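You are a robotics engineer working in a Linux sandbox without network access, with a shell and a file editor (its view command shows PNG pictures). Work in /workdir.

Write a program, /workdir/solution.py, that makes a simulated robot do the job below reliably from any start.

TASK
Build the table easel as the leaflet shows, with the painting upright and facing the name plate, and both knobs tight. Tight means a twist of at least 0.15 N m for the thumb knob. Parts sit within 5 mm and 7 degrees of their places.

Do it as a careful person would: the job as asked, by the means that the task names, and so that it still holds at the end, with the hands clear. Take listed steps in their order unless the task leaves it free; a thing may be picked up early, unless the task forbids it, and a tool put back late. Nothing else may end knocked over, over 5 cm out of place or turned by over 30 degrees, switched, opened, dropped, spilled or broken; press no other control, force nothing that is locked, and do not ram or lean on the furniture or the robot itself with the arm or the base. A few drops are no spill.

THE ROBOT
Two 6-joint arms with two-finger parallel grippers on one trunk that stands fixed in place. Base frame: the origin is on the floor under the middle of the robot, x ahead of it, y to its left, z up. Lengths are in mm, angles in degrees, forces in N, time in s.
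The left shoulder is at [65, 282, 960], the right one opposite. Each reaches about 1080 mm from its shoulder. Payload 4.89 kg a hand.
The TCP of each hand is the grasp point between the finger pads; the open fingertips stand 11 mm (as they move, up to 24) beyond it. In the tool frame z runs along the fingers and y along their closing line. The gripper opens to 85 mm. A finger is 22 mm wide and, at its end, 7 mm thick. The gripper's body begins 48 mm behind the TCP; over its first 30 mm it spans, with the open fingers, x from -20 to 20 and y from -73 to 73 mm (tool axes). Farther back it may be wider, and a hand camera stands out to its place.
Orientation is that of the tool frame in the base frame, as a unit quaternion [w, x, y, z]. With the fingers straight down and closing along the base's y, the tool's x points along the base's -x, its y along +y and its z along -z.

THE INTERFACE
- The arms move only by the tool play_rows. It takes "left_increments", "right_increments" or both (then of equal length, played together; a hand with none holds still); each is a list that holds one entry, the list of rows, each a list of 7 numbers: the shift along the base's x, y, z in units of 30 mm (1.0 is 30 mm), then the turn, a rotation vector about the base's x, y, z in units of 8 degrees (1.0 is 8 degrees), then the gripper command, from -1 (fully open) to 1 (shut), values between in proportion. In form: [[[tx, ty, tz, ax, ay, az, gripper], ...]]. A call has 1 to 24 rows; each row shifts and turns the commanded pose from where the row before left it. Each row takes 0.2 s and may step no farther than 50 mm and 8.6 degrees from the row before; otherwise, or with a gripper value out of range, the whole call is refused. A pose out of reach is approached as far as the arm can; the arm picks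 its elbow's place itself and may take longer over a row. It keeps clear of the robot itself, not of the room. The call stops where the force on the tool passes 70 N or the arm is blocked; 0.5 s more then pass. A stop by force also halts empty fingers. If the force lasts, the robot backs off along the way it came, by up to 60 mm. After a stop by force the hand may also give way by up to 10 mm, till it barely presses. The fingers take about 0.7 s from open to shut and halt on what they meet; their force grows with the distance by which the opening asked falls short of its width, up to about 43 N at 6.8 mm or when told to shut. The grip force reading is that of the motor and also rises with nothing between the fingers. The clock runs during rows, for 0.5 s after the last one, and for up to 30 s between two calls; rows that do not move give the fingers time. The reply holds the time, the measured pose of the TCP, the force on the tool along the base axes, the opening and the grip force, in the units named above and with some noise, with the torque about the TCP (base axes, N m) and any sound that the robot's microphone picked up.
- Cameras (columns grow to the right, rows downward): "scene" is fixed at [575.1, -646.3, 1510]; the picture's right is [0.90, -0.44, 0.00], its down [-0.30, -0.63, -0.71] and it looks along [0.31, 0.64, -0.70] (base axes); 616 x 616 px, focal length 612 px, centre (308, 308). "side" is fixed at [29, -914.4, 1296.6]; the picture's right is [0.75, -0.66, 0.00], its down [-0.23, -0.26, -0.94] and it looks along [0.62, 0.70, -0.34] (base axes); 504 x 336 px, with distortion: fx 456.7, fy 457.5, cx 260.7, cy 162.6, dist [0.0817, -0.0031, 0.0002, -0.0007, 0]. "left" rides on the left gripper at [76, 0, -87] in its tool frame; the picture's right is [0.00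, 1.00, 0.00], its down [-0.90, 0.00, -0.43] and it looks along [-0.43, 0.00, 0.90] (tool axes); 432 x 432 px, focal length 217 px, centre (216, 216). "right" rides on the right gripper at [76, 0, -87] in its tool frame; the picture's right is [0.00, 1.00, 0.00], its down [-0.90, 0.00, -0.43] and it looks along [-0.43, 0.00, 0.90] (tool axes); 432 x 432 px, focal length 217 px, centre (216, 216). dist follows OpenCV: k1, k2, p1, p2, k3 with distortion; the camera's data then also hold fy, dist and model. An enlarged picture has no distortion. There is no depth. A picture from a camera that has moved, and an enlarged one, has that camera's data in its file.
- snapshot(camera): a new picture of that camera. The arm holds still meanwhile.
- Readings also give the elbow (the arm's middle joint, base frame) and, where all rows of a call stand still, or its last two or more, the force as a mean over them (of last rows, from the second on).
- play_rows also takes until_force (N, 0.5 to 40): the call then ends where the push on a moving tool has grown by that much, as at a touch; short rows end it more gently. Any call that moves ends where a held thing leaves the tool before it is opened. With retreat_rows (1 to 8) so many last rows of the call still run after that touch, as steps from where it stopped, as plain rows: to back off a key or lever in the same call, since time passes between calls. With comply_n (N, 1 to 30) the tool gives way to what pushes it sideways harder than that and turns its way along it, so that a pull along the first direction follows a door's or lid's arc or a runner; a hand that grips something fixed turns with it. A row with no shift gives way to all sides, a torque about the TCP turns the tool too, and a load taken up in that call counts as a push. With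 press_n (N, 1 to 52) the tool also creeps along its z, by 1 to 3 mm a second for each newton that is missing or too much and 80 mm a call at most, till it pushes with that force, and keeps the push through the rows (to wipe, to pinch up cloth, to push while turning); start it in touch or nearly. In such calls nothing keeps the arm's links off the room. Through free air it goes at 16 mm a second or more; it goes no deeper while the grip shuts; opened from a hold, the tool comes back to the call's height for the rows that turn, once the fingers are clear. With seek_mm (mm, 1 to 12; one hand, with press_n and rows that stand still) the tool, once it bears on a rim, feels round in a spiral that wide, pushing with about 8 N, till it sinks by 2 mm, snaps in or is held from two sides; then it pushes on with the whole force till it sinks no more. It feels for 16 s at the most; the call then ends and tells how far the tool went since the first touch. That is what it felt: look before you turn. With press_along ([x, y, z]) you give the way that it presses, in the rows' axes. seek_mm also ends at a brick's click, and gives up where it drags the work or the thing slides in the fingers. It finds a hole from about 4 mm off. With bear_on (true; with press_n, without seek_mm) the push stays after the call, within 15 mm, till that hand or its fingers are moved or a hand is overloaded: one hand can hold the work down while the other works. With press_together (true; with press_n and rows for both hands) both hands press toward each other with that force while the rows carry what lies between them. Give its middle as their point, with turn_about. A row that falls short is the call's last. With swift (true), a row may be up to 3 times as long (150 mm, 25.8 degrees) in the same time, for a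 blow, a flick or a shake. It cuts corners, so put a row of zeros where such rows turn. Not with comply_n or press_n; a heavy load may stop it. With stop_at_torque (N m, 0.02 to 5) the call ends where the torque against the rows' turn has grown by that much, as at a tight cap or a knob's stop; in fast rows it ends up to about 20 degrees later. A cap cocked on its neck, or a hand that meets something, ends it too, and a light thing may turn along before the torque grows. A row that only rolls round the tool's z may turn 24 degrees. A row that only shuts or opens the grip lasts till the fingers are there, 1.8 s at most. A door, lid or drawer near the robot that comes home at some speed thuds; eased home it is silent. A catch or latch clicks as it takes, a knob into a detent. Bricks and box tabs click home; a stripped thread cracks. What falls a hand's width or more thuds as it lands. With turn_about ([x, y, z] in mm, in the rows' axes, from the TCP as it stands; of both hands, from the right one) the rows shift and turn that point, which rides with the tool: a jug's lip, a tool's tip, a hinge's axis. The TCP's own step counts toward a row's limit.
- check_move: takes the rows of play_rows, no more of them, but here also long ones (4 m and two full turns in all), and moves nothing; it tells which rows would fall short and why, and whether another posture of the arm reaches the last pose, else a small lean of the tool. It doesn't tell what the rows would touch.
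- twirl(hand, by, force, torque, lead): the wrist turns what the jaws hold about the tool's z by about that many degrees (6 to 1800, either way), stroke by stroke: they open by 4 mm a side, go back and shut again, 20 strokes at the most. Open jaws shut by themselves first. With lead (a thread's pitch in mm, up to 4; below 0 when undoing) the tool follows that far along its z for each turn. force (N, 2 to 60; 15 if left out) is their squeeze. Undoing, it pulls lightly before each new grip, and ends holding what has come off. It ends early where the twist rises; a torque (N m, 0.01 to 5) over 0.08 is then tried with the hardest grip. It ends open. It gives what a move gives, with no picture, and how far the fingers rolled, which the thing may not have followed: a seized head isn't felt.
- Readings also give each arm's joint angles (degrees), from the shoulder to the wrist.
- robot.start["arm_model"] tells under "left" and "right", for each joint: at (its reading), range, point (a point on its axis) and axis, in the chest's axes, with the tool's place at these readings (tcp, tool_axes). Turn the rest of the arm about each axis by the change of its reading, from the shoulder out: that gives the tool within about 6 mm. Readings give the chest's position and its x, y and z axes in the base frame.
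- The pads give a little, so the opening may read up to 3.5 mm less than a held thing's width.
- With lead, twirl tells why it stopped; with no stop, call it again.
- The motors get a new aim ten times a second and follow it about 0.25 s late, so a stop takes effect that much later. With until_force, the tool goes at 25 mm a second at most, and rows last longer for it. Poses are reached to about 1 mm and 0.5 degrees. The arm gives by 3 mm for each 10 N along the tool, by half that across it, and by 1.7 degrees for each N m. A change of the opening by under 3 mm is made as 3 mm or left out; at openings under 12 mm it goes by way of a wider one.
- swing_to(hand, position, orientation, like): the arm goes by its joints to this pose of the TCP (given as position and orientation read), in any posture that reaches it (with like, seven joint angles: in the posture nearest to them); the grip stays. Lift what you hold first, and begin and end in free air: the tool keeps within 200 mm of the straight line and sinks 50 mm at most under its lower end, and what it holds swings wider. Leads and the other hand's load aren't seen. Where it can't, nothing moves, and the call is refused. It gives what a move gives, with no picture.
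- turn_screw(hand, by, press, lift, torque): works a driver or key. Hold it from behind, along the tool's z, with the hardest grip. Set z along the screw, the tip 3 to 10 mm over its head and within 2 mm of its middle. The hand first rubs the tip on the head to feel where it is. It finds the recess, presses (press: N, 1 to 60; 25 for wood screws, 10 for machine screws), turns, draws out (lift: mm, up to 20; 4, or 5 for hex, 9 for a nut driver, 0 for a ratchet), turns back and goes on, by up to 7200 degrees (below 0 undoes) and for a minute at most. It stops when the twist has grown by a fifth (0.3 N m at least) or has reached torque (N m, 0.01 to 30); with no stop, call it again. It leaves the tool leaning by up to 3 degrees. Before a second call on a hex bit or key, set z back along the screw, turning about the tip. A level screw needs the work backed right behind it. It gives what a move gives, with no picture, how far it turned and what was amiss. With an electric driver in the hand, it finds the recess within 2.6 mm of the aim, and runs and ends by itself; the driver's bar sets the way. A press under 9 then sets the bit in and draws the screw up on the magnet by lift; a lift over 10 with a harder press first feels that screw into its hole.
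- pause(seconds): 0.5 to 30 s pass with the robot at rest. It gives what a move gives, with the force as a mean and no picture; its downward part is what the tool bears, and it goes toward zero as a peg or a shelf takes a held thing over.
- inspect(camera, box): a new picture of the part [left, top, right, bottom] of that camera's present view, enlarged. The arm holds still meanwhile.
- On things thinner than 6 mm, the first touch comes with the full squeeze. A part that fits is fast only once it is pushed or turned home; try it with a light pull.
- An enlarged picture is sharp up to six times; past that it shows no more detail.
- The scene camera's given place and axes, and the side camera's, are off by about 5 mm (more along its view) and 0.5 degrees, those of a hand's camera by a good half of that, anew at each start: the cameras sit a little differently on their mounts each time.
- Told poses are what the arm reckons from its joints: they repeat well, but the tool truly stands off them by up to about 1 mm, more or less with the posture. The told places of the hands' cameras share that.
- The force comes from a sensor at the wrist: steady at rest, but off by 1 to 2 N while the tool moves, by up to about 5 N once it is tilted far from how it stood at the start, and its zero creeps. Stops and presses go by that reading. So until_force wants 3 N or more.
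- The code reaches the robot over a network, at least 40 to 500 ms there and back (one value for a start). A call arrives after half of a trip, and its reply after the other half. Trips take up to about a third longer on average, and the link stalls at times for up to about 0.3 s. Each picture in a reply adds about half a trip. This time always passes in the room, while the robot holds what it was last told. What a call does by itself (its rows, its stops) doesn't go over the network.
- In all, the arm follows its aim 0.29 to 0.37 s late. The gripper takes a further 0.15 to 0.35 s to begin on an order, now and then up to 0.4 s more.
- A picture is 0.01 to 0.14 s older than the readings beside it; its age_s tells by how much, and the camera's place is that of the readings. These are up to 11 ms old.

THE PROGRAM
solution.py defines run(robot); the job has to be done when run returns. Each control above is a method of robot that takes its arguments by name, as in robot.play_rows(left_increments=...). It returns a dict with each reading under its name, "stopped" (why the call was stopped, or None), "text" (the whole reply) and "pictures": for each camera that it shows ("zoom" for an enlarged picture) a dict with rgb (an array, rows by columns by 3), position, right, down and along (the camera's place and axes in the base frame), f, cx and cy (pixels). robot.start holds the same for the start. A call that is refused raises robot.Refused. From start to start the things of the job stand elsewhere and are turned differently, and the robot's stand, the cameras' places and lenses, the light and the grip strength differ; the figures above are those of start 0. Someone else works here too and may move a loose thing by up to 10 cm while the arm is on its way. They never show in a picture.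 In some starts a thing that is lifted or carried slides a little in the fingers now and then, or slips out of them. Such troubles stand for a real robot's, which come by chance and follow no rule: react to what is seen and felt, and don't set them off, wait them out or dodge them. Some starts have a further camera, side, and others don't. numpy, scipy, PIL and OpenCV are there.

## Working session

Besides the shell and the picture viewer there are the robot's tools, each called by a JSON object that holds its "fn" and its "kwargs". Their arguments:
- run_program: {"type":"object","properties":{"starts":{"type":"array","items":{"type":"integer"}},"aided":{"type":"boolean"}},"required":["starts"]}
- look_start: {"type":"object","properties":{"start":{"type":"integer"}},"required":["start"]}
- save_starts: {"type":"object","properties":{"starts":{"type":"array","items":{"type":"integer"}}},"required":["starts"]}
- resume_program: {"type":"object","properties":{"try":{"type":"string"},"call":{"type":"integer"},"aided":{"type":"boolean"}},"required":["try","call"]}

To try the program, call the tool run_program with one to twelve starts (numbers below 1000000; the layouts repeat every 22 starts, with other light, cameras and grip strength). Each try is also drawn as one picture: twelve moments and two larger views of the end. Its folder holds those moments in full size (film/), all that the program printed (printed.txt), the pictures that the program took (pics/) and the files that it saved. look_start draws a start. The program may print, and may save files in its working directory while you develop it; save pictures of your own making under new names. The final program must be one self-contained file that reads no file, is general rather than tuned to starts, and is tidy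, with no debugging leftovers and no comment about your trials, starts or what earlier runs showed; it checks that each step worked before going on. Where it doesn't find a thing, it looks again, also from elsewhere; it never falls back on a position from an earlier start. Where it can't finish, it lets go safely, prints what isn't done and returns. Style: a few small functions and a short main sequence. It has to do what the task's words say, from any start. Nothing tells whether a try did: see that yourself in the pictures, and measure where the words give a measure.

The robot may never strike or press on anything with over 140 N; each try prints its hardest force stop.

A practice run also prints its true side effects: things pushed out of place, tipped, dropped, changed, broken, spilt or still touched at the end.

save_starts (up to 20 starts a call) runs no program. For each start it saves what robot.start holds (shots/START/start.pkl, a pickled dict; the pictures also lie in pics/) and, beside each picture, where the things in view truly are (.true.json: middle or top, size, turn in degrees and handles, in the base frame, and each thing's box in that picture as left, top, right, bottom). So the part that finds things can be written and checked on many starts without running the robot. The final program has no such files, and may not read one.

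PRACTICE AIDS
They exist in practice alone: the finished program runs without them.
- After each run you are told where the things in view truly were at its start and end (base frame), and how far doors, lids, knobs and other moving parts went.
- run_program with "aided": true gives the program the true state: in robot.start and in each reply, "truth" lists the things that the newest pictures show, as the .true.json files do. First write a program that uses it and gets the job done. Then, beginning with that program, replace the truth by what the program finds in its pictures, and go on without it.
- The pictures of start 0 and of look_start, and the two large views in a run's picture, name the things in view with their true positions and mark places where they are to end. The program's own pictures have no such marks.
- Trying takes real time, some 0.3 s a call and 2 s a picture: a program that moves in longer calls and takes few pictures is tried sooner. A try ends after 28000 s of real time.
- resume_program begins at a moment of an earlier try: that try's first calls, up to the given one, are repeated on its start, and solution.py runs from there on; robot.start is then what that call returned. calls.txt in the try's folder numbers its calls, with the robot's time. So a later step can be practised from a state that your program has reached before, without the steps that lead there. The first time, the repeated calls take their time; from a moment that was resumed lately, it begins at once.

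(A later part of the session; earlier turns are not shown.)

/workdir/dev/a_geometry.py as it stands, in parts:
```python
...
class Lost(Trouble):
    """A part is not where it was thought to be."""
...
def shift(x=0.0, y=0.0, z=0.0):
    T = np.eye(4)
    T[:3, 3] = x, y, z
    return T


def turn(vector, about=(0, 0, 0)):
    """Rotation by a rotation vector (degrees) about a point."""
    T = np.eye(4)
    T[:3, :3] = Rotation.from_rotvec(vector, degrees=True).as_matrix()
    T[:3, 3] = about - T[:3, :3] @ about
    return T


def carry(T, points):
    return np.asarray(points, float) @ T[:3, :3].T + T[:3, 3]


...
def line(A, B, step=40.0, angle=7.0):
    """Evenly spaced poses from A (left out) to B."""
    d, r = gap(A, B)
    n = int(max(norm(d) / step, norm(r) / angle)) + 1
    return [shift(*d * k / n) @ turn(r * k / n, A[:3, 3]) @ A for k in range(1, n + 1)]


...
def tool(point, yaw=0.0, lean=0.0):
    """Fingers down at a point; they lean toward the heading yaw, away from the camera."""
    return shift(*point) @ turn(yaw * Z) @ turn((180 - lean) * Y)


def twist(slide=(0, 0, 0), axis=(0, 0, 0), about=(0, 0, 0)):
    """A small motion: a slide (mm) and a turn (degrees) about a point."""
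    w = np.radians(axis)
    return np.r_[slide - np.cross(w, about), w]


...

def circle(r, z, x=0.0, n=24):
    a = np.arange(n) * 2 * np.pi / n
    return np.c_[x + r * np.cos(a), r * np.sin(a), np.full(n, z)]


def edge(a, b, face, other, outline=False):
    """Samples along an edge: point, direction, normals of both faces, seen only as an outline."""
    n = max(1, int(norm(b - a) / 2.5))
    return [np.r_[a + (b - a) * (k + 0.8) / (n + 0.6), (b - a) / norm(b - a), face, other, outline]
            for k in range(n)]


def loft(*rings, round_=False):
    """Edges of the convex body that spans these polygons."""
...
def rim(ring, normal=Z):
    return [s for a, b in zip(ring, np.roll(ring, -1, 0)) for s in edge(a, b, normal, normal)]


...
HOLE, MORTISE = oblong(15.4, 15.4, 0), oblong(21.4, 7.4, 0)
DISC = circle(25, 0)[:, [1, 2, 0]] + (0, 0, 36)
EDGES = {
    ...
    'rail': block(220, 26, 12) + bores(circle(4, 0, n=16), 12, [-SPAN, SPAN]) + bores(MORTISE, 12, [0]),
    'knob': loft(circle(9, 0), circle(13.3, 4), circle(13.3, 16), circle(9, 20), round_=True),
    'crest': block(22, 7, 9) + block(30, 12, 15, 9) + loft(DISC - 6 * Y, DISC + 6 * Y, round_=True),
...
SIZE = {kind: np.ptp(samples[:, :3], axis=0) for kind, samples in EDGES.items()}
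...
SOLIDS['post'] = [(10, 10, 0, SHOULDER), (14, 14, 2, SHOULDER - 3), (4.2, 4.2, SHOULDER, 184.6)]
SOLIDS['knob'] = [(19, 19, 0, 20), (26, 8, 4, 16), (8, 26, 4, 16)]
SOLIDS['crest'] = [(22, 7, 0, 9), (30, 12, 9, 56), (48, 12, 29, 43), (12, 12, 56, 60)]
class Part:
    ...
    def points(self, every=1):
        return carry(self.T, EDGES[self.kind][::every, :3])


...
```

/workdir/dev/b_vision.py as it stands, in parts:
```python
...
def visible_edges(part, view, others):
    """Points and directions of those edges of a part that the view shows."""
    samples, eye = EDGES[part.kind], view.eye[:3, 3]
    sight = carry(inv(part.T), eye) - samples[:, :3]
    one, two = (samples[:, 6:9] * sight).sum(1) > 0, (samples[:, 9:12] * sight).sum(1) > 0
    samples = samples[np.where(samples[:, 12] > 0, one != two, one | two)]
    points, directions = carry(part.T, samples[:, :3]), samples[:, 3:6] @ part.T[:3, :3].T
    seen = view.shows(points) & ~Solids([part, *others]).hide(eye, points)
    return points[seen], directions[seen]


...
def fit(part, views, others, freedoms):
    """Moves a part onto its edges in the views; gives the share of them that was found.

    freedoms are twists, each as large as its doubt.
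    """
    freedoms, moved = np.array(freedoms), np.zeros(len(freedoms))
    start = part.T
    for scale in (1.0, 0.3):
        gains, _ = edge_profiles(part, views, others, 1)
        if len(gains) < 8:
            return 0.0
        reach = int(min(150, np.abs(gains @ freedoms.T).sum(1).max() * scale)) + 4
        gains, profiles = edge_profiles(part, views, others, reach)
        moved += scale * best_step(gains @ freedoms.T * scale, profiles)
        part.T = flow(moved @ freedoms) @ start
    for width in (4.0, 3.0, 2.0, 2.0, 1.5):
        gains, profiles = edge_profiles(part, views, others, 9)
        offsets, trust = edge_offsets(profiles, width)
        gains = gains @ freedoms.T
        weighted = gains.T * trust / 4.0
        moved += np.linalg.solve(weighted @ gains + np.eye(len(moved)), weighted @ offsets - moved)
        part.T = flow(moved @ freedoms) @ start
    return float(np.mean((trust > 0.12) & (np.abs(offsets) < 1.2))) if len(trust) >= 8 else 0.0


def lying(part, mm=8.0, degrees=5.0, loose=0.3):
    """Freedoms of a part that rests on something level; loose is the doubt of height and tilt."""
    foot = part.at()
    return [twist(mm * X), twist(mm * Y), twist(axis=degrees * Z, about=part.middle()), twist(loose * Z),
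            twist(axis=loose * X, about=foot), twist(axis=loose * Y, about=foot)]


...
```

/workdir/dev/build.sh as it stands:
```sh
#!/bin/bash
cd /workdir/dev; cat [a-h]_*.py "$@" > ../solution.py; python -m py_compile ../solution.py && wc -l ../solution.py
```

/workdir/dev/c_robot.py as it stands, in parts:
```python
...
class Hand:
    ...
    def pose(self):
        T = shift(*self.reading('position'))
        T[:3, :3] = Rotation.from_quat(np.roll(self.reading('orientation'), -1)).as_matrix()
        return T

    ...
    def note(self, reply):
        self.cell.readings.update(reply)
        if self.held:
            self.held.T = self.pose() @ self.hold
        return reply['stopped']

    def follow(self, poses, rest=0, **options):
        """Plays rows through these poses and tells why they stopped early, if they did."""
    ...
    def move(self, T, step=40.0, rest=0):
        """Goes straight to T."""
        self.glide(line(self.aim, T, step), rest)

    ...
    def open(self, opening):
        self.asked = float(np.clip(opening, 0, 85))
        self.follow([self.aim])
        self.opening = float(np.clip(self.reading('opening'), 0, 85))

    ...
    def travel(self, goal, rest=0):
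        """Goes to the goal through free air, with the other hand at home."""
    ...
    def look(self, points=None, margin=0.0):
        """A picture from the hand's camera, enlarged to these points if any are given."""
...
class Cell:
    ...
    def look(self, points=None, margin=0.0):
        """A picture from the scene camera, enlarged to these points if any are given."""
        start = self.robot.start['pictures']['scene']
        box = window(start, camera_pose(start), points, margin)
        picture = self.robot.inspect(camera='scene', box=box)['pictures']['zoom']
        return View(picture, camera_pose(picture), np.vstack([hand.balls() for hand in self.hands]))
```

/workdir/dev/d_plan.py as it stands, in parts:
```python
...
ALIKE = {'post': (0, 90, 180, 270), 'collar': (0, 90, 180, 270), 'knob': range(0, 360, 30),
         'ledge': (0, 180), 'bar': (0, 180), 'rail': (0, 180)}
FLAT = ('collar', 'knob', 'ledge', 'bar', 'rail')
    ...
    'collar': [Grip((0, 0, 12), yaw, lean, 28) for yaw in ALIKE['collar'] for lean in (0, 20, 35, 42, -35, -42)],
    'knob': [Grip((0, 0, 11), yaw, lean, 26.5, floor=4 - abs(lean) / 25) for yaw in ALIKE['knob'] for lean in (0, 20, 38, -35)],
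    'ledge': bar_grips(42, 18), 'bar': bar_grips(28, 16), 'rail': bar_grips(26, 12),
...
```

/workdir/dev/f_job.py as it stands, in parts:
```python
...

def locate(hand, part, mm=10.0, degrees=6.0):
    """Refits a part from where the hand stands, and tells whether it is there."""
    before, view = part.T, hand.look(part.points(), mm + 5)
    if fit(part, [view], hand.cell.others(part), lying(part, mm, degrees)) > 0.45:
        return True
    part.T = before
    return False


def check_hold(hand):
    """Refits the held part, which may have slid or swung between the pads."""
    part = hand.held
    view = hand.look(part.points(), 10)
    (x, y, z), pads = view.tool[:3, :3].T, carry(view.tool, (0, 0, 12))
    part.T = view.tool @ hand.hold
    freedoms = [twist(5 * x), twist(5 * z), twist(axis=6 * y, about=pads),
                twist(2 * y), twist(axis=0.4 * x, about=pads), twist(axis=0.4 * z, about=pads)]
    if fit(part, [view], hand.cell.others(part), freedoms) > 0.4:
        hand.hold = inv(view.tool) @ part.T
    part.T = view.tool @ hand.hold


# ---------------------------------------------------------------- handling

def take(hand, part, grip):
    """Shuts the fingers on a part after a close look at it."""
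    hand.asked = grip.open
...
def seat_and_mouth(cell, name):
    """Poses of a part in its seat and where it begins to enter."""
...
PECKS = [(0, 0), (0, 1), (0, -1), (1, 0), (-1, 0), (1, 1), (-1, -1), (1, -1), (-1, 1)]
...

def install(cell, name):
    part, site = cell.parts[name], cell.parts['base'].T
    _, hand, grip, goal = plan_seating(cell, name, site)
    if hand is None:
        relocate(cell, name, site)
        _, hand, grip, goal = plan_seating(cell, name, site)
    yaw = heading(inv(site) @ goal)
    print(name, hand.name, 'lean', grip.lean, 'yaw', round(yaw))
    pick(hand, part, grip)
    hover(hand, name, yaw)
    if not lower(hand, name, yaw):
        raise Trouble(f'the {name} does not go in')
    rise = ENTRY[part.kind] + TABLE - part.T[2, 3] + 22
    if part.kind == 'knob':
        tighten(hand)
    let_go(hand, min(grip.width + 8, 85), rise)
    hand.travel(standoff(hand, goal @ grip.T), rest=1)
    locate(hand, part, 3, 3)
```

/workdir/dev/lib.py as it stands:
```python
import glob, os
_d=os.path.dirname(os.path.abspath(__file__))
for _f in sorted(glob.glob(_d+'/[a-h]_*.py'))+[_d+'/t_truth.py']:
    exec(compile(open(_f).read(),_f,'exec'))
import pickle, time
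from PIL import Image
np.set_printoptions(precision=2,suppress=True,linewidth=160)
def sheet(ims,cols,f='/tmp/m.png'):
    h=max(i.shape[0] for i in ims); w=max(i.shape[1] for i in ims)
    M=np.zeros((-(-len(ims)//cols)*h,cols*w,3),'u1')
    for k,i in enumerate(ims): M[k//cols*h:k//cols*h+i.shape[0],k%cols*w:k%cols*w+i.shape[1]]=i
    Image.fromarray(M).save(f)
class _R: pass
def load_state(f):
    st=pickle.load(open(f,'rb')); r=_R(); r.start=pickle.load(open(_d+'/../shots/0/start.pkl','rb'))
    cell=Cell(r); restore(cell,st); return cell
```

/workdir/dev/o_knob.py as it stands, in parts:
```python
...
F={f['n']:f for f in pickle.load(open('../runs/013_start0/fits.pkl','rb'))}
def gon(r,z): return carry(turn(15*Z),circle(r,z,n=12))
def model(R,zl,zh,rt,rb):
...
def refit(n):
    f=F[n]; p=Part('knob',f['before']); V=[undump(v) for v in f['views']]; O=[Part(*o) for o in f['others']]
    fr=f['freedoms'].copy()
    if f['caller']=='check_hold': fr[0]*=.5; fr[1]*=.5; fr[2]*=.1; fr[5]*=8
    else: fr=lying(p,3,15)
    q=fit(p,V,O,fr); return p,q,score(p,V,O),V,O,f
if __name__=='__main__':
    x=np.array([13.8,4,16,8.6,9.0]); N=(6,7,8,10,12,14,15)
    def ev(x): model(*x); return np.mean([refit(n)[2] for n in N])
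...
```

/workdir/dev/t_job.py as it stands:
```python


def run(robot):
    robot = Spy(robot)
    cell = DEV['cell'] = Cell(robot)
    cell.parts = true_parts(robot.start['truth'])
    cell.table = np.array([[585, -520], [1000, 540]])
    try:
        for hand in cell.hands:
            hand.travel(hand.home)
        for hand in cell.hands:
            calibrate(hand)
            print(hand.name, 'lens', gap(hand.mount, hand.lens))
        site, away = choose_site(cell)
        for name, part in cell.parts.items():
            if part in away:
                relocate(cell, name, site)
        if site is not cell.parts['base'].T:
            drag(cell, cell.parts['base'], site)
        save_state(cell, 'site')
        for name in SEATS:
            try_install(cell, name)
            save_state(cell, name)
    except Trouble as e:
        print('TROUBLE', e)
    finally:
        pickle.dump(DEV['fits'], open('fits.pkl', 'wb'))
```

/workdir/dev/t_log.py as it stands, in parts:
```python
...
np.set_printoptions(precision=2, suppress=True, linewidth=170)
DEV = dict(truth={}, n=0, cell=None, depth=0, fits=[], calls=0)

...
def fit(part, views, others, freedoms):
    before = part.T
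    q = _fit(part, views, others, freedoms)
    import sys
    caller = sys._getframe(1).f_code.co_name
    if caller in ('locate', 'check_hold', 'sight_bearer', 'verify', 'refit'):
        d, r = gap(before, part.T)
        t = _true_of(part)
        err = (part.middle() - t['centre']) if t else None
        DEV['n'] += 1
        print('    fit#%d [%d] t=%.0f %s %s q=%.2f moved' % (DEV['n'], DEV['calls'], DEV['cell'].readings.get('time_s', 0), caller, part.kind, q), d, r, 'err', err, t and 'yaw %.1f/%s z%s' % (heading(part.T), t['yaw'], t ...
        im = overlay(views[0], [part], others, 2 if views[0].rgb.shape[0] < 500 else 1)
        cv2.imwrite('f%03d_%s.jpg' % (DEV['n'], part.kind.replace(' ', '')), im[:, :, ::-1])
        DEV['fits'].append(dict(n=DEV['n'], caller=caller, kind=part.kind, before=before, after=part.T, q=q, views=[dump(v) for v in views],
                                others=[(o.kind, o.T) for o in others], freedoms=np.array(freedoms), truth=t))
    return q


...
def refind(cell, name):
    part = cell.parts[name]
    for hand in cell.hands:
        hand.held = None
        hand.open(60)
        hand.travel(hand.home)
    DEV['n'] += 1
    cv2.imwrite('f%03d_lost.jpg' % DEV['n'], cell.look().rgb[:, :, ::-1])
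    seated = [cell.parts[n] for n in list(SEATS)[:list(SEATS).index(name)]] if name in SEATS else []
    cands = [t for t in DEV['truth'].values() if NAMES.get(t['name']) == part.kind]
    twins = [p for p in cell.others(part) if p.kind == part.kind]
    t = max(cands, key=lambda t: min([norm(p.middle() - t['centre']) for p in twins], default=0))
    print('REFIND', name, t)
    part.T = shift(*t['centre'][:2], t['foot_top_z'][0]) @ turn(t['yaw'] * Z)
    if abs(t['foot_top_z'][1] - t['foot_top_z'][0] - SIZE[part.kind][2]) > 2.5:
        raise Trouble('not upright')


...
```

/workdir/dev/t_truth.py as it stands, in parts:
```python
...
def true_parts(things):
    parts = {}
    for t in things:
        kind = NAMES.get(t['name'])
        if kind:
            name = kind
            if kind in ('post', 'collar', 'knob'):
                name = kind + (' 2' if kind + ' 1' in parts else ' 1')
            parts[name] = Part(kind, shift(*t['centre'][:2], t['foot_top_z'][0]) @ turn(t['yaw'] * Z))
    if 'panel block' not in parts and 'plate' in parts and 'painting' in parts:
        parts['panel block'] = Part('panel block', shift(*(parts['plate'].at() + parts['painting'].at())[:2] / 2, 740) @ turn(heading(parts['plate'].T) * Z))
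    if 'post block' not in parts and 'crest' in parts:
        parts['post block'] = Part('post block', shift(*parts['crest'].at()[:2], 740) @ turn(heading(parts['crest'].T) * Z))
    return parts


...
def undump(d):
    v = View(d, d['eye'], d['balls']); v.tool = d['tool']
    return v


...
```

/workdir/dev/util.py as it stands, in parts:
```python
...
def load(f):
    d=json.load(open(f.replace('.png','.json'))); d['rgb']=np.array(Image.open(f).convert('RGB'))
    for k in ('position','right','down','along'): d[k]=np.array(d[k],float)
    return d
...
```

View /tmp/m.png

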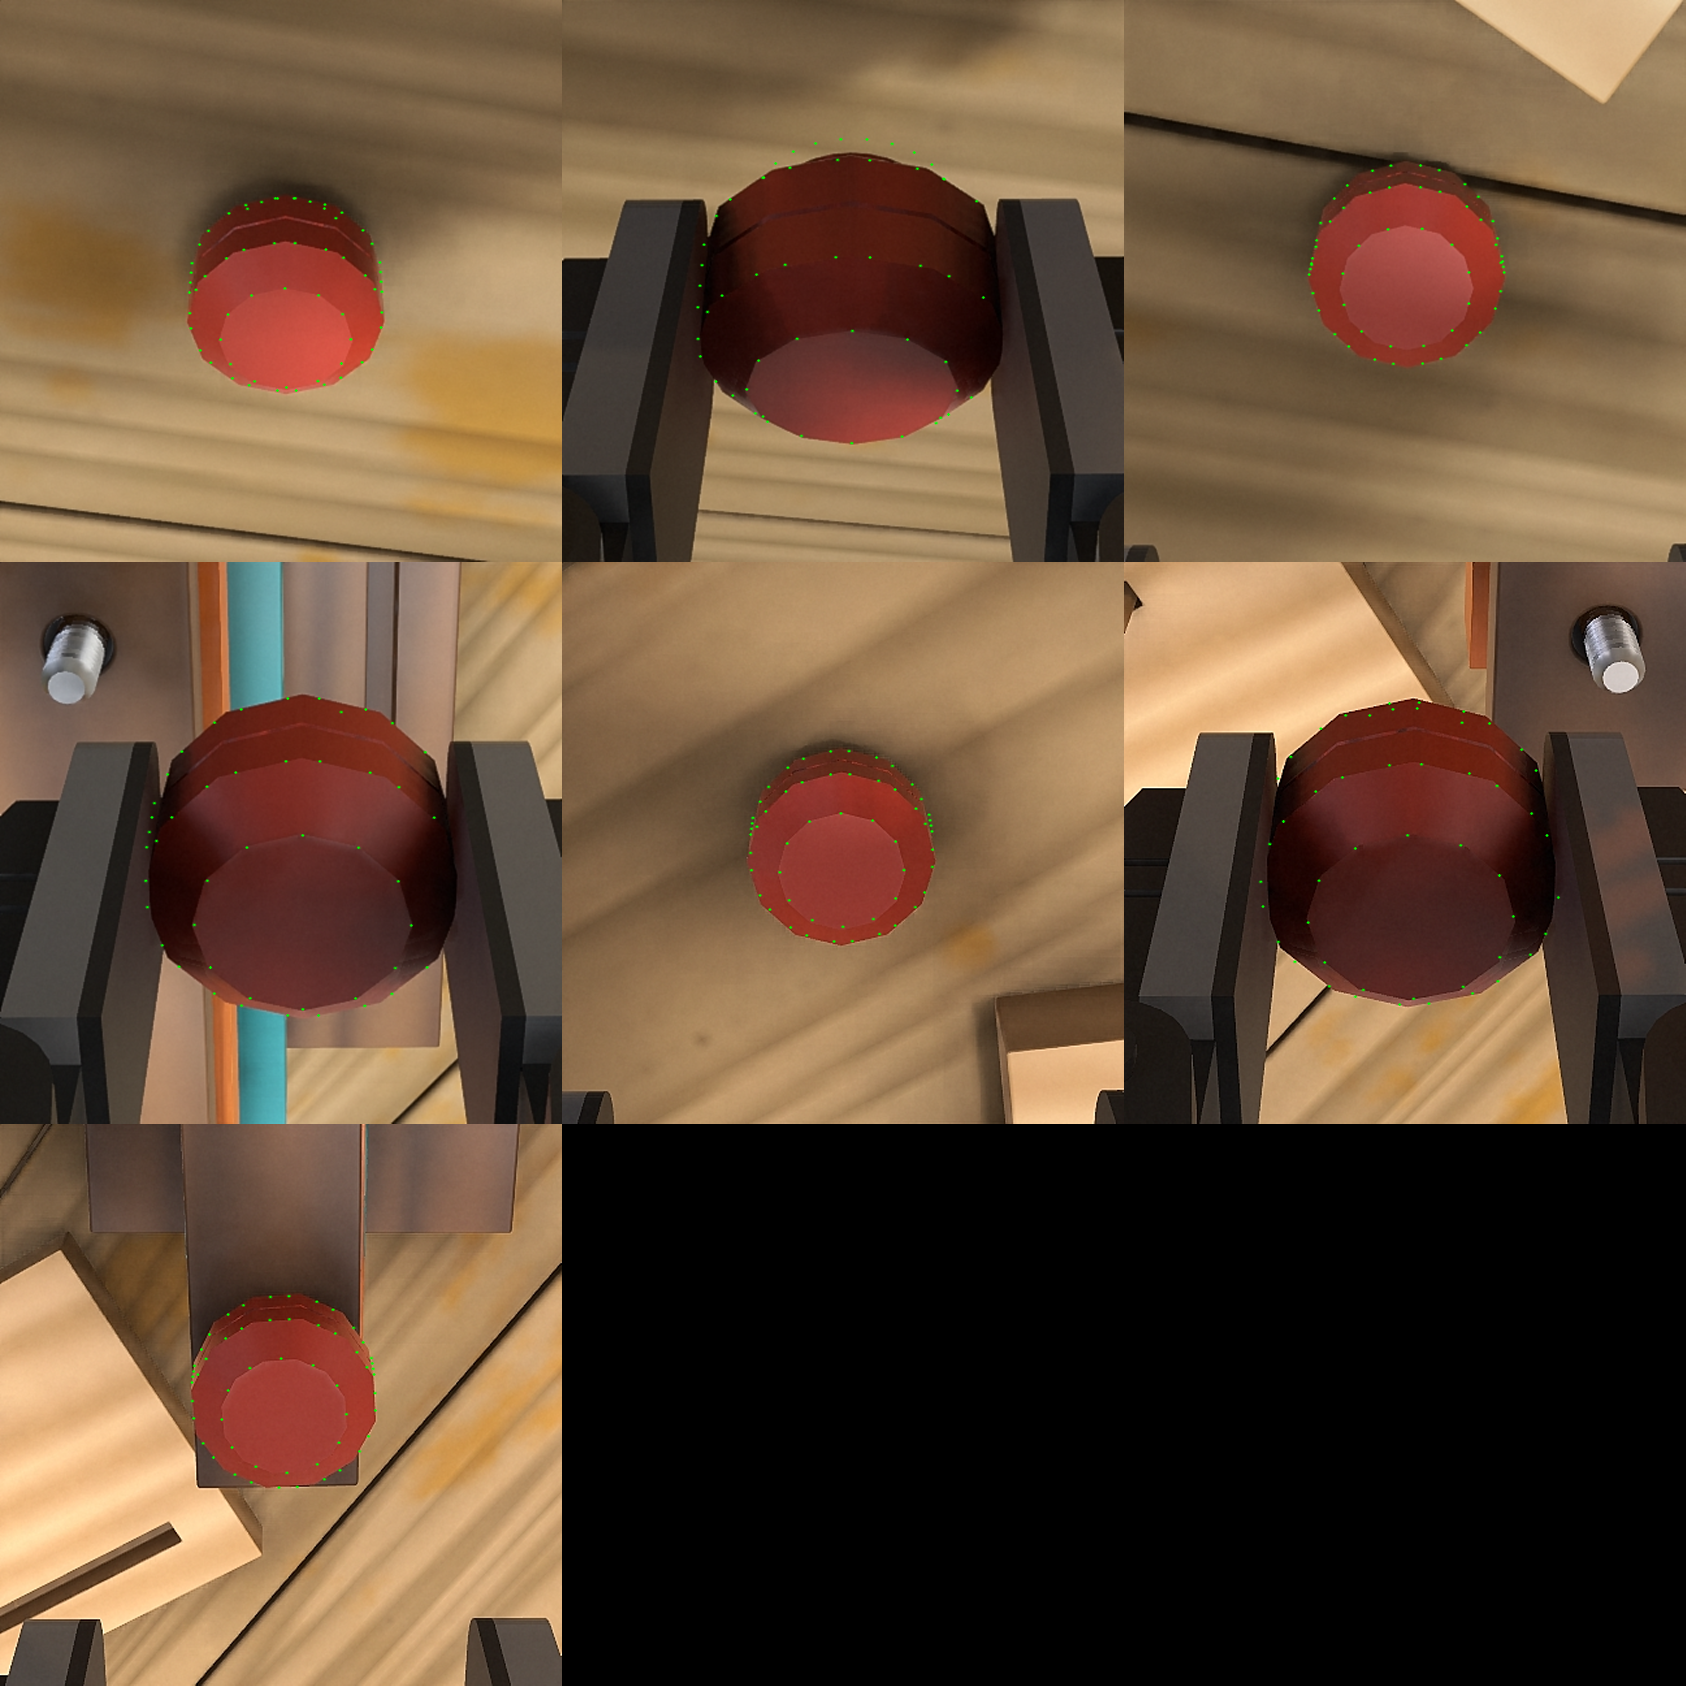

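```bash
cd /workdir/dev; sed -i 's/def gon(r,z): return carry(turn(15\*Z),circle(r,z,n=12))/def gon(r,z): return circle(r,z,n=12)/; s/N=(6,7,8,10,12,14,15)/N=(6,7,8,10,12,14)/; s/x=np.array(\[13.8,4,16,8.6,9.0\])/x=np.array([13.5,5,16,9,8.0])/; s/else: fr=lying(p,3,15)/else: p.T=f["after"]; fr=lying(p,3,3)/' o_knob.py; sed -i 's|n = max(1, int(norm(b - a) / 2.5))|n = max(2, round(norm(b - a) / 2.5))|' a_geometry.py; python o_knob.py
```

```text
0.7033073431090738
0.7033073431090738 [13.5  5.  16.   9.   8. ]
0.7749802911414001 [13.5  5.5 16.   9.   7.5]
0.8082556380883128 [13.56  5.5  16.    9.06  7.5 ]
6 0.93 0.79 [ 0.7   0.08 -0.03] [-0.04 -0.02 -0.28] [ 0.69  0.09 -0.03] -79.27787543008014 -79.0
7 0.84 0.70 [-0.28  1.    0.97] [-0.1   0.01  0.27] [0.89 0.05 0.49] -78.8353132731622 -79.0
8 0.98 0.86 [-3.82 -1.18  0.01] [-0.04 -0.02  0.32] [ 1.18 -0.18  0.01] -78.6841808214947 -79.0
10 0.96 0.85 [1.12 0.27 0.34] [-0.03 -0.09  0.06] [ 2.75 -0.12  0.07] -143.5785992632829 -144.0
12 0.98 0.83 [-0.27 -0.36  0.08] [-0.04 -0.01  0.05] [-0.27 -0.36  0.08] -0.9487512194681389 -1.0
14 0.93 0.81 [-0.13  0.65  0.54] [ 0.16 -0.12 -1.11] [-1.12  0.55  1.05] -24.761547259887124 -25.0
```

View /tmp/m.png

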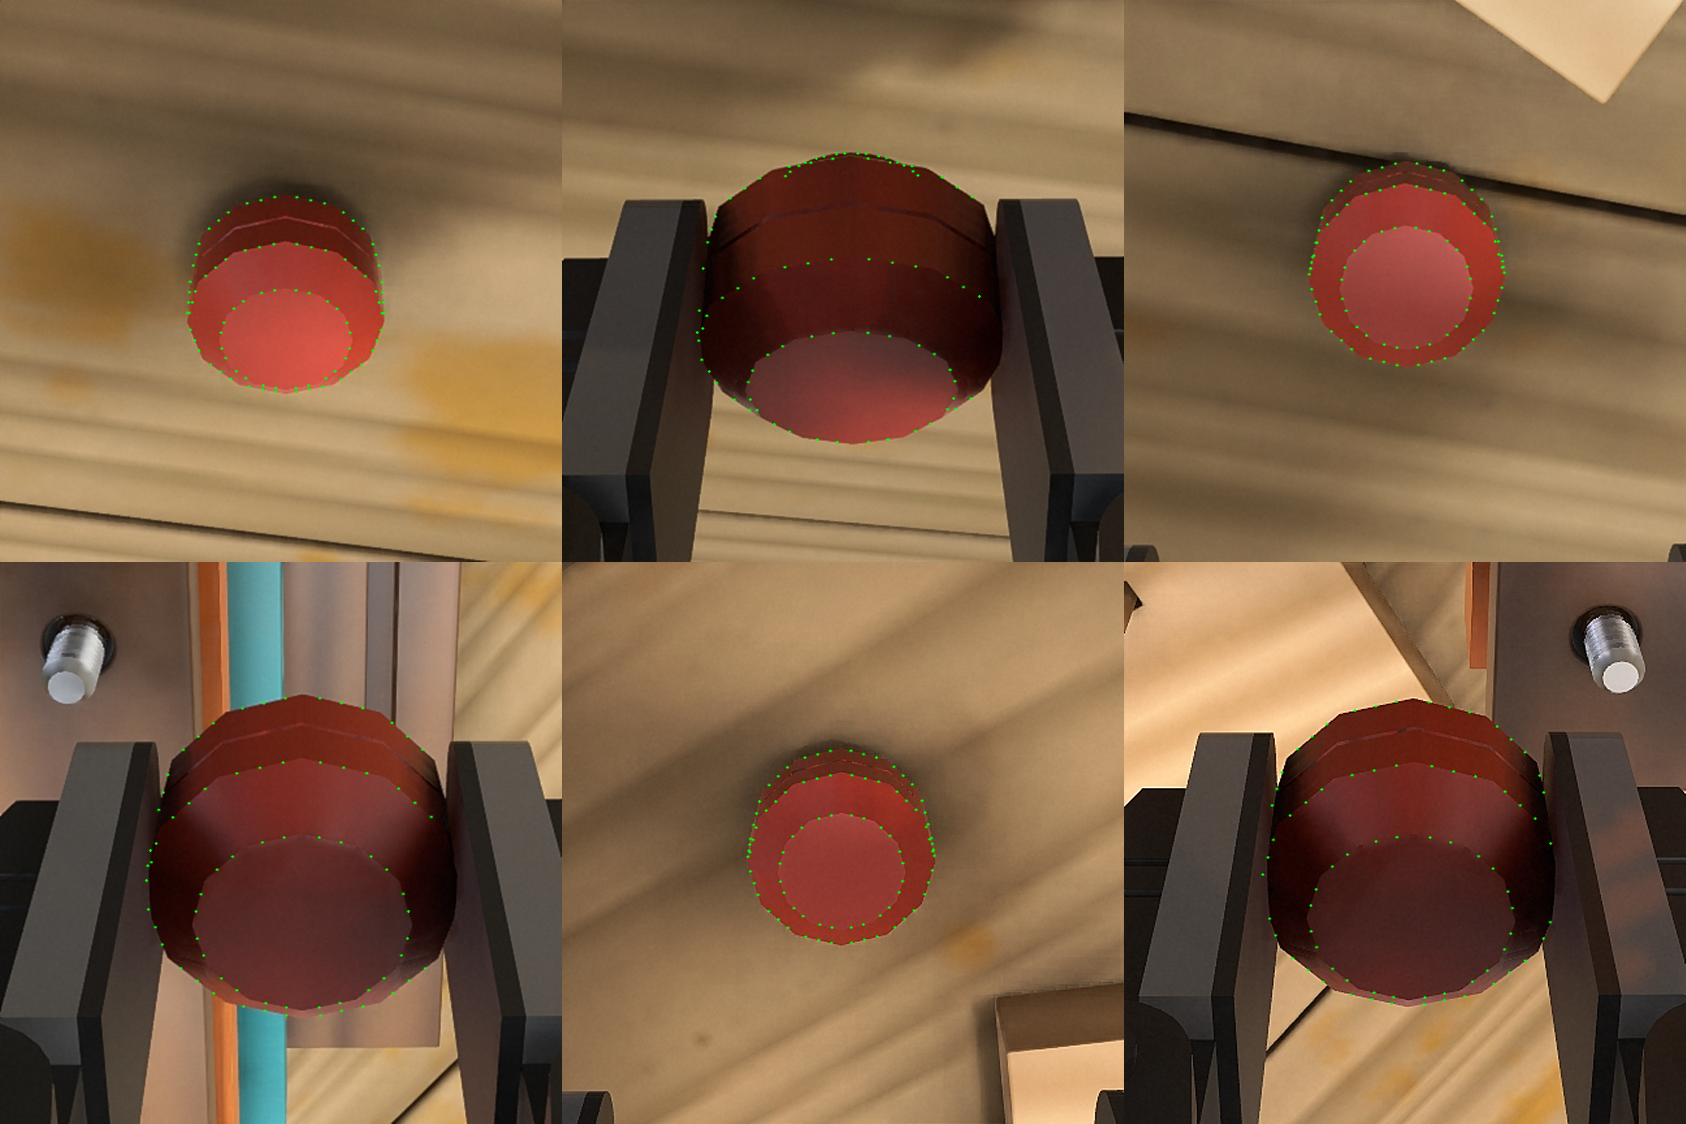

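```bash
cd /workdir/dev; python - <<'EOF'
from lib import *
ims=[]
for s in (0,3,4,12):
    D=pickle.load(open(f'../runs/007_start{s}/data.pkl','rb'))
    P=true_parts(D['truth'])
    for n,h,v in D['close']:
        if n=='crest': ims.append(undump(v).rgb)
for f in ('09_631s','10_664s','11_682s'):
    im=np.array(Image.open(f'../runs/013_start0/film/{f}.png').convert('RGB')); print(im.shape)
    ims.append(cv2.resize(im[130:380,100:350],(432,432),interpolation=cv2.INTER_CUBIC))
sheet(ims,4)
EOF
```

```text
(400, 640, 3)
(400, 640, 3)
(400, 640, 3)
```

View /tmp/m.png

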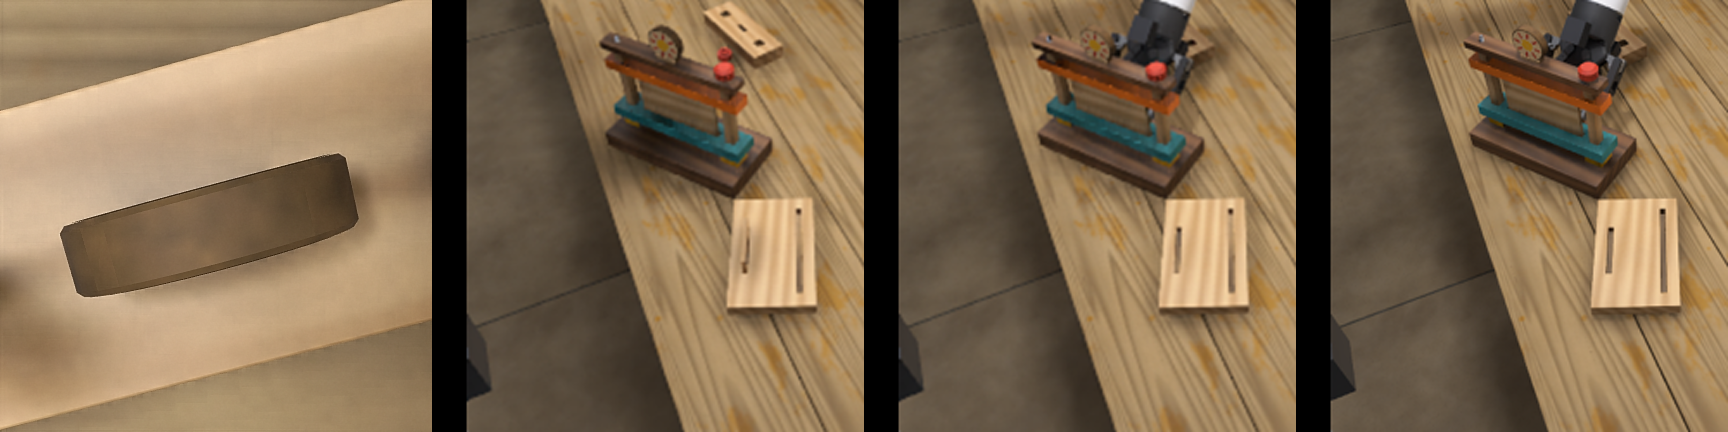

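```bash
cd /workdir/dev; python - <<'EOF'
s=open('a_geometry.py').read()
s=s.replace('''def circle(r, z, x=0.0, n=24):
    a = np.arange(n) * 2 * np.pi / n
    return np.c_[x + r * np.cos(a), r * np.sin(a), np.full(n, z)]
''','''def circle(r, z, n=12):
    a = (np.arange(n) + 0.5) * 2 * np.pi / n
    return np.c_[r * np.cos(a), r * np.sin(a), np.full(n, z)]
''')
s=s.replace("return [np.r_[a + (b - a) * (k + 0.8) / (n + 0.6), (b - a) / norm(b - a), face, other, outline]\n            for k in range(n)]",
"rest = np.r_[(b - a) / norm(b - a), face / norm(face), other / norm(other), outline]\n    return [np.r_[a + (b - a) * (k + 0.8) / (n + 0.6), rest] for k in range(n)]")
s=s.replace(", n=12)",")").replace("def circle(r, z):","def circle(r, z, n=12):")
s=s.replace("DISC = circle(25, 0)[","DISC = circle(25, 0, n=24)[")
s=s.replace("'knob': loft(circle(9, 0), circle(13.3, 4), circle(13.3, 16), circle(9, 20), round_=True),","'knob': loft(circle(13.5, 5.5), circle(13.5, 16), circle(9, 20), round_=True)\n    + loft(circle(7.5, 0), circle(7.5, 5.5), round_=True),")
s=s.replace("SOLIDS['knob'] = [(19, 19, 0, 20), (26, 8, 4, 16), (8, 26, 4, 16)]","SOLIDS['knob'] = [(11, 11, 0, 20), (19, 19, 5.5, 16), (26, 7, 5.5, 16), (7, 26, 5.5, 16)]")
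open('a_geometry.py','w').write(s)
s=open('b_vision.py').read()
s=s.replace('''    one, two = (samples[:, 6:9] * sight).sum(1) > 0, (samples[:, 9:12] * sight).sum(1) > 0
    samples = samples[np.where(samples[:, 12] > 0, one != two, one | two)]
''','''    one, two = ((samples[:, k:k + 3] * sight).sum(1) / norm(sight, axis=1) for k in (6, 9))
    samples = samples[(one * two < 0) | ((np.minimum(one, two) > 0.2) & (samples[:, 12] == 0))]
''')
s=s.replace("return float(np.mean((trust > 0.12) & (np.abs(offsets) < 1.2))) if len(trust) >= 8 else 0.0","return float(np.mean((trust > 0.12) / (1 + (offsets / 1.3) ** 6))) if len(trust) >= 8 else 0.0")
open('b_vision.py','w').write(s)
s=open('t_truth.py').read()
s=s.replace("turn(t['yaw'] * Z))","turn((t['yaw'] + 15 * (kind == 'knob')) * Z))")
open('t_truth.py','w').write(s)
s=open('d_plan.py').read()
s=s.replace("lean, 26.5,","lean, 26,")
s=s.replace("'ledge': (0, 180), 'bar': (0, 180), 'rail': (0, 180)}","'ledge': (0, 180), 'bar': (0, 180), 'rail': (0, 180), 'crest': (0, 180)}")
open('d_plan.py','w').write(s)
s=open('f_job.py').read()
a=s.index('def locate'); b=s.index('# ---------------------------------------------------------------- handling')
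s=s[:a]+'''def locate(hand, part, mm=10.0, degrees=6.0):
    """Refits a part from where the hand stands, and tells whether it is there."""
    view, others = hand.look(part.points(), mm + 5), hand.cell.others(part)
    guesses = [Part(part.kind, part.T @ turn(yaw * Z)) for yaw in ((0, 10, -10) if part.kind == 'knob' else (0,))]
    quality, T = max(((fit(guess, [view], others, lying(guess, mm, degrees)), guess.T) for guess in guesses),
                     key=lambda option: option[0])
    if quality > 0.5:
        part.T = T
    return quality > 0.5


def check_hold(hand):
    """Refits the held part, which may have slid or swung between the pads."""
    part = hand.held
    view = hand.look(part.points(), 10)
    y, pads = view.tool[:3, 1], carry(view.tool, (0, 0, 12))
    x, swing = np.cross(y, Z), 6 if SIZE[part.kind][0] > 100 else 2
    part.T = view.tool @ hand.hold
    freedoms = [twist(2 * x), twist(2 * y), twist(7 * Z), twist(axis=0.4 * x, about=pads),
                twist(axis=swing * y, about=pads), twist(axis=(3 if part.kind == 'knob' else 0.4) * Z, about=pads)]
    if fit(part, [view], hand.cell.others(part), freedoms) > 0.45:
        hand.hold = inv(view.tool) @ part.T
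    part.T = view.tool @ hand.hold


'''+s[b:]
a=s.index('PECKS ='); b=s.index('def install')
s=s[:a]+'''PECKS = [(0, 0), (0, 1), (0, -1), (1, 0), (-1, 0), (1, 1), (-1, -1), (1, -1), (-1, 1), (0, 2), (0, -2)]


def peck(hand, seat, mouth, nudge):
    """Lowers the held part from above the mouth till it bears, and gives its height over the seat."""
    offset, back = shift(*mouth[:3, :3] @ (*nudge, 0)), inv(hand.hold)
    hand.move(shift(z=max(0, mouth[2, 3] + 4 - hand.held.T[2, 3])) @ hand.aim, 10)
    hand.move(offset @ shift(z=4) @ mouth @ back, rest=2)
    hand.follow(line(hand.aim, offset @ shift(z=-5) @ seat @ back, 4), until_force=8)
    print('   peck', nudge, 'above seat %.1f' % (hand.held.T[2, 3] - seat[2, 3]))
    return hand.held.T[2, 3] - seat[2, 3]


def lower(hand, name, yaw):
    """Lowers the held part into its seat; tries round about while it stands on a rim."""
    kind = hand.held.kind
    seat, mouth = (T @ turn(yaw * Z) for T in seat_and_mouth(hand.cell, name))
    hand.travel(shift(z=16) @ mouth @ inv(hand.hold))
    limit = peck(hand, seat, mouth, (5, 0)) - 1.3 if kind == 'knob' else 3
    step = 0.9 if kind in ('crest', 'plate') else 1.5
    return any(peck(hand, seat, mouth, np.multiply(nudge, step)) < limit for nudge in PECKS)


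def tighten(hand):
    hand.held = None
    for _ in range(6):
        reply = hand.cell.robot.twirl(hand=hand.name, by=1800, force=20, torque=0.22, lead=1.0)
        stopped = hand.note(reply)
        hand.aim = hand.pose()
        print('   twirl', reply['fingers rolled'], reply['strokes'], stopped, reply['time_s'], hand.aim[:3, 3])
        if stopped:
            break
    if 'torque asked' not in (stopped or ''):
        raise Lost('the knob did not screw on')


'''+s[b:]
open('f_job.py','w').write(s)
s=open('t_log.py').read()
s=s.replace("@ turn(t['yaw'] * Z)","@ turn((t['yaw'] + 15 * (part.kind == 'knob')) * Z)")
s=s.replace("if caller in (","if caller == '<genexpr>': caller = sys._getframe(2).f_code.co_name\n    if caller in (")
open('t_log.py','w').write(s)
EOF
grep -n "circle(" a_geometry.py; python o_refit.py 009_start0 013_start0 | cut -c1-150; ./build.sh t_truth.py t_log.py t_job.py
```

```text
86:def circle(r, z, n=12):
130:DISC = circle(25, 0, n=24)[:, [1, 2, 0]] + (0, 0, 36)
135:    + loft(circle(3, SHOULDER), circle(3, 184.6), circle(2, 186), round_=True),
140:    'rail': block(220, 26, 12) + bores(circle(4, 0, n=16), 12, [-SPAN, SPAN]) + bores(MORTISE, 12, [0]),
141:    'knob': loft(circle(13.5, 5.5), circle(13.5, 16), circle(9, 20), round_=True)
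142:    + loft(circle(7.5, 0), circle(7.5, 5.5), round_=True),
1 locate collar q 0.86->0.85 t 0.06 moved [-0.46 -0.59 -0.01] [-0.04 -0.07 -0.53] err [-0.47 -0.59 -0.01]
2 check_hold collar q 0.81->0.80 t 0.03 moved [ 1.22 -0.27  0.55] [-0.07 -0.36 -0.12] err [ 0.96 -0.35 -0.15]
3 locate collar q 0.94->0.93 t 0.03 moved [ 0.07  2.18 -0.11] [-0.05 -0.09 -0.88] err [ 0.05  0.18 -0.11]
4 check_hold collar q 0.65->0.69 t 0.03 moved [1.18 1.27 0.55] [ 0.5  -0.59 -0.03] err [ 1.03  2.07 -0.26]
5 locate base q 0.97->0.95 t 0.06 moved [-0.7   2.19  0.09] [ 0.22  0.16 -0.29] err [-1.24  1.3  -0.33]
6 sight_easel post q 0.56->0.83 t 0.03 moved [ 0.01 -0.19  0.04] [ 0.14 -0.15  0.7 ] err [-0.26  0.59  0.39]
7 locate collar q 0.96->0.93 t 0.02 moved [-1.62 -0.61  0.09] [ 0.03 -0.08 -0.25] err [ 0.59  0.52 -0.82]
8 locate ledge q 1.00->0.99 t 0.07 moved [-0.09 -0.97  0.05] [ 0.22 -0.   -0.16] err [-0.09 -0.01  0.05]
9 check_hold ledge q 0.98->0.98 t 0.05 moved [-0.86  1.66 -3.39] [-2.06 -1.48 -0.09] err [-0.61  0.97  0.34]
10 locate base q 0.91->0.86 t 0.03 moved [ 0.4  -0.58  0.03] [-0.04 -0.01 -0.36] err [-0.84  0.73 -0.3 ]
11 sight_easel post q 0.75->0.86 t 0.05 moved [-0.18 -0.26  0.03] [-1.22 -0.8   0.18] err [0.15 1.21 1.05]
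12 sight_easel post q 0.47->0.70 t 0.02 moved [-0. -0. -0.] [ 0.04 -0.18  0.  ] err [-0.73 -1.07  0.48]
13 locate ledge q 1.00->0.99 t 0.04 moved [-1.16 -0.08 -0.06] [-0.13 -0.07 -0.04] err [-0.94  0.15  0.53]
14 locate painting q 0.96->0.95 t 0.05 moved [ 1.12 -0.22 -0.04] [-0.13 -0.19  0.36] err [ 0.97 -0.12 -0.04]
15 check_hold painting q 0.95->0.98 t 0.03 moved [0.58 0.66 0.37] [-0.23  0.06 -0.01] err [ 1.56 -0.08  0.59]
16 locate base q 0.88->0.86 t 0.04 moved [ 1.92 -1.33  0.02] [-0.14 -0.07  0.69] err [ 0.93 -0.4  -0.27]
17 sight_easel ledge q 0.97->0.97 t 0.03 moved [ 0.52  0.7  -0.05] [-0.02 -0.03 -0.49] err [ 1.47 -0.43  0.51]
18 locate painting q 1.00->1.00 t 0.03 moved [-0.64  1.03  0.03] [-0.08  0.17  0.22] err [ 2.01 -0.05  0.29]
19 locate bar q 1.00->0.99 t 0.06 moved [-0.03 -0.61  0.12] [ 0.21 -0.05  0.14] err [-0.04 -0.63  0.12]
20 check_hold bar q 0.93->0.93 t 0.04 moved [-0.97  1.75  0.2 ] [0.08 0.06 0.03] err [-0.76  0.73  1.03]
21 locate base q 0.93->0.93 t 0.03 moved [-2.6   1.27  0.04] [-0.07 -0.01 -0.22] err [-1.66  0.88 -0.22]
22 sight_easel post q 0.76->0.93 t 0.04 moved [ 0.32 -0.09  0.07] [-0.11  0.26 -0.09] err [-0.4   0.13  0.82]
23 sight_easel post q 0.00->0.00 t 0.00 moved [0. 0. 0.] [0. 0. 0.] err [-1.49 -0.51  0.89]
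24 locate bar q 0.91->0.91 t 0.03 moved [ 0.26  0.11 -0.01] [-0.02 -0.01  0.06] err [-0.81  0.26  0.7 ]
25 locate rail q 0.93->0.94 t 0.06 moved [ 0.31 -0.06  0.04] [ 0.03 -0.17 -0.17] err [ 0.29 -0.07  0.04]
26 check_hold rail q 0.74->0.92 t 0.05 moved [0.44 1.25 0.55] [-0.1  -0.1  -0.19] err [ 1.71  0.25 -0.01]
27 locate base q 0.00->0.00 t 0.00 moved [0. 0. 0.] [0. 0. 0.] err [-1.66  0.88 -0.22]
28 sight_easel post q 0.51->0.68 t 0.04 moved [ 0.32 -0.28  0.01] [-0.12  0.59 -0.09] err [1.04 0.07 0.87]
29 sight_easel post q 0.00->0.00 t 0.00 moved [0. 0. 0.] [0. 0. 0.] err [-1.49 -0.51  0.89]
1 locate rail q 0.96->0.94 t 0.06 moved [ 0.38 -0.13  0.  ] [ 0.01 -0.09 -0.19] err [ 0.37 -0.13  0.  ]
2 sight_bearer post q 0.83->0.82 t 0.04 moved [ 2.39 -1.46  0.3 ] [-0.42  0.01  0.09] err [ 1.92 -0.22  0.3 ]
3 sight_bearer post q 0.93->0.90 t 0.04 moved [ 2.97 -0.61  0.13] [-0.28  0.08 -0.72] err [ 0.52 -0.77  0.13]
4 check_hold rail q 0.92->0.91 t 0.04 moved [ 0.86  0.5  -0.59] [-0.34 -0.25  0.01] err [1.51 0.49 0.44]
5 locate rail q 0.90->0.85 t 0.03 moved [ 0.03  0.   -0.  ] [ 0.01  0.01 -0.02] err [ 1.53  0.21 -0.05]
6 locate knob q 0.80->0.68 t 0.02 moved [0.63 0.1  0.  ] [-0.01 -0.03  0.36] err [0.62 0.1  0.  ]
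7 check_hold knob q 0.45->0.53 t 0.02 moved [-0.85  1.01  1.36] [ 0.08 -0.23 -0.  ] err [0.28 0.04 0.88]
8 locate knob q 0.84->0.63 t 0.02 moved [-3.83 -1.23  0.04] [ 0.   -0.03 -2.63] err [ 1.16 -0.23  0.04]
9 sight_bearer post q 0.90->0.80 t 0.02 moved [ 0.72 -0.76  0.06] [ 0.02 -0.03 -0.02] err [2.56 0.56 0.06]
10 check_hold knob q 0.70->0.62 t 0.02 moved [1.2  0.15 0.19] [-0.3  -0.23 -0.01] err [ 2.81 -0.19 -0.07]
11 locate knob q 0.16->0.17 t 0.02 moved [ 2.87 -1.8   0.01] [ 0.01  0.01 -0.04] err [-178.63 -116.31  187.9 ]
12 locate knob q 0.88->0.71 t 0.02 moved [-0.27 -0.34  0.06] [-0.02 -0.03  1.03] err [-0.28 -0.33  0.06]
13 sight_bearer post q 0.89->0.88 t 0.02 moved [-1.04  0.06  0.05] [-0.01 -0.01 -0.02] err [-0.42 -0.29  0.05]
14 check_hold knob q 0.68->0.59 t 0.02 moved [-0.23  0.73  0.69] [0.06 0.01 0.04] err [-1.2   0.64  1.19]
15 locate knob q 0.74->0.74 t 0.02 moved [-1.59  1.84 -0.01] [ 0.01  0.04 -0.04] err [-1.33  0.84  1.46]
16 locate crest q 0.58->0.57 t 0.03 moved [-0.31  0.18  0.  ] [-0.02  0.07 -0.13] err [-0.27  0.19  0.39]
17 sight_bearer rail q 0.95->0.92 t 0.08 moved [-3.72 -2.03  0.01] [0.06 0.04 1.39] err [-1.18  0.13 -0.06]
18 check_hold crest q 0.80->0.80 t 0.02 moved [-0.63  1.15 -4.05] [-0.09 -0.04 -0.02] err [-0.86  0.9   1.64]
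19 locate crest q 0.71->0.67 t 0.02 moved [-0.29  0.44  0.03] [-0.02  0.02  0.14] err [-0.75  0.42  1.71]
20 locate plate q 0.99->1.00 t 0.02 moved [-0.26 -0.06  0.16] [ 0.02  0.01 -0.24] err [-0.26 -0.07  0.16]
21 sight_bearer base q 0.87->0.84 t 0.08 moved [ 0.72 -0.95  0.35] [-0.14  0.17  0.25] err [ 0.1  -0.04  0.13]
22 check_hold plate q 0.99->0.99 t 0.02 moved [-0.26 -0.6   0.64] [ 1.58 -2.24 -0.01] err [-1.24 -0.58  1.06]
1233 ../solution.py
```

```bash
cd /workdir/dev; python - <<'EOF'
s=open('t_log.py').read()
s=s.replace("DEV = dict(","""_print, _log = print, []


def print(*a):
    text = ' '.join(map(str, a))
    if not _log:
        _log.append(open('log.txt', 'w'))
    _log[0].write(text + '\\n'); _log[0].flush()
    if text.startswith(('TROUBLE', 'LOST', 'DONE', 'Not done', 'The easel')):
        _print(text[:200])


DEV = dict(""",1)
open('t_log.py','w').write(s)
EOF
./build.sh t_truth.py t_log.py t_job.py
```

```text
1245 ../solution.py
```

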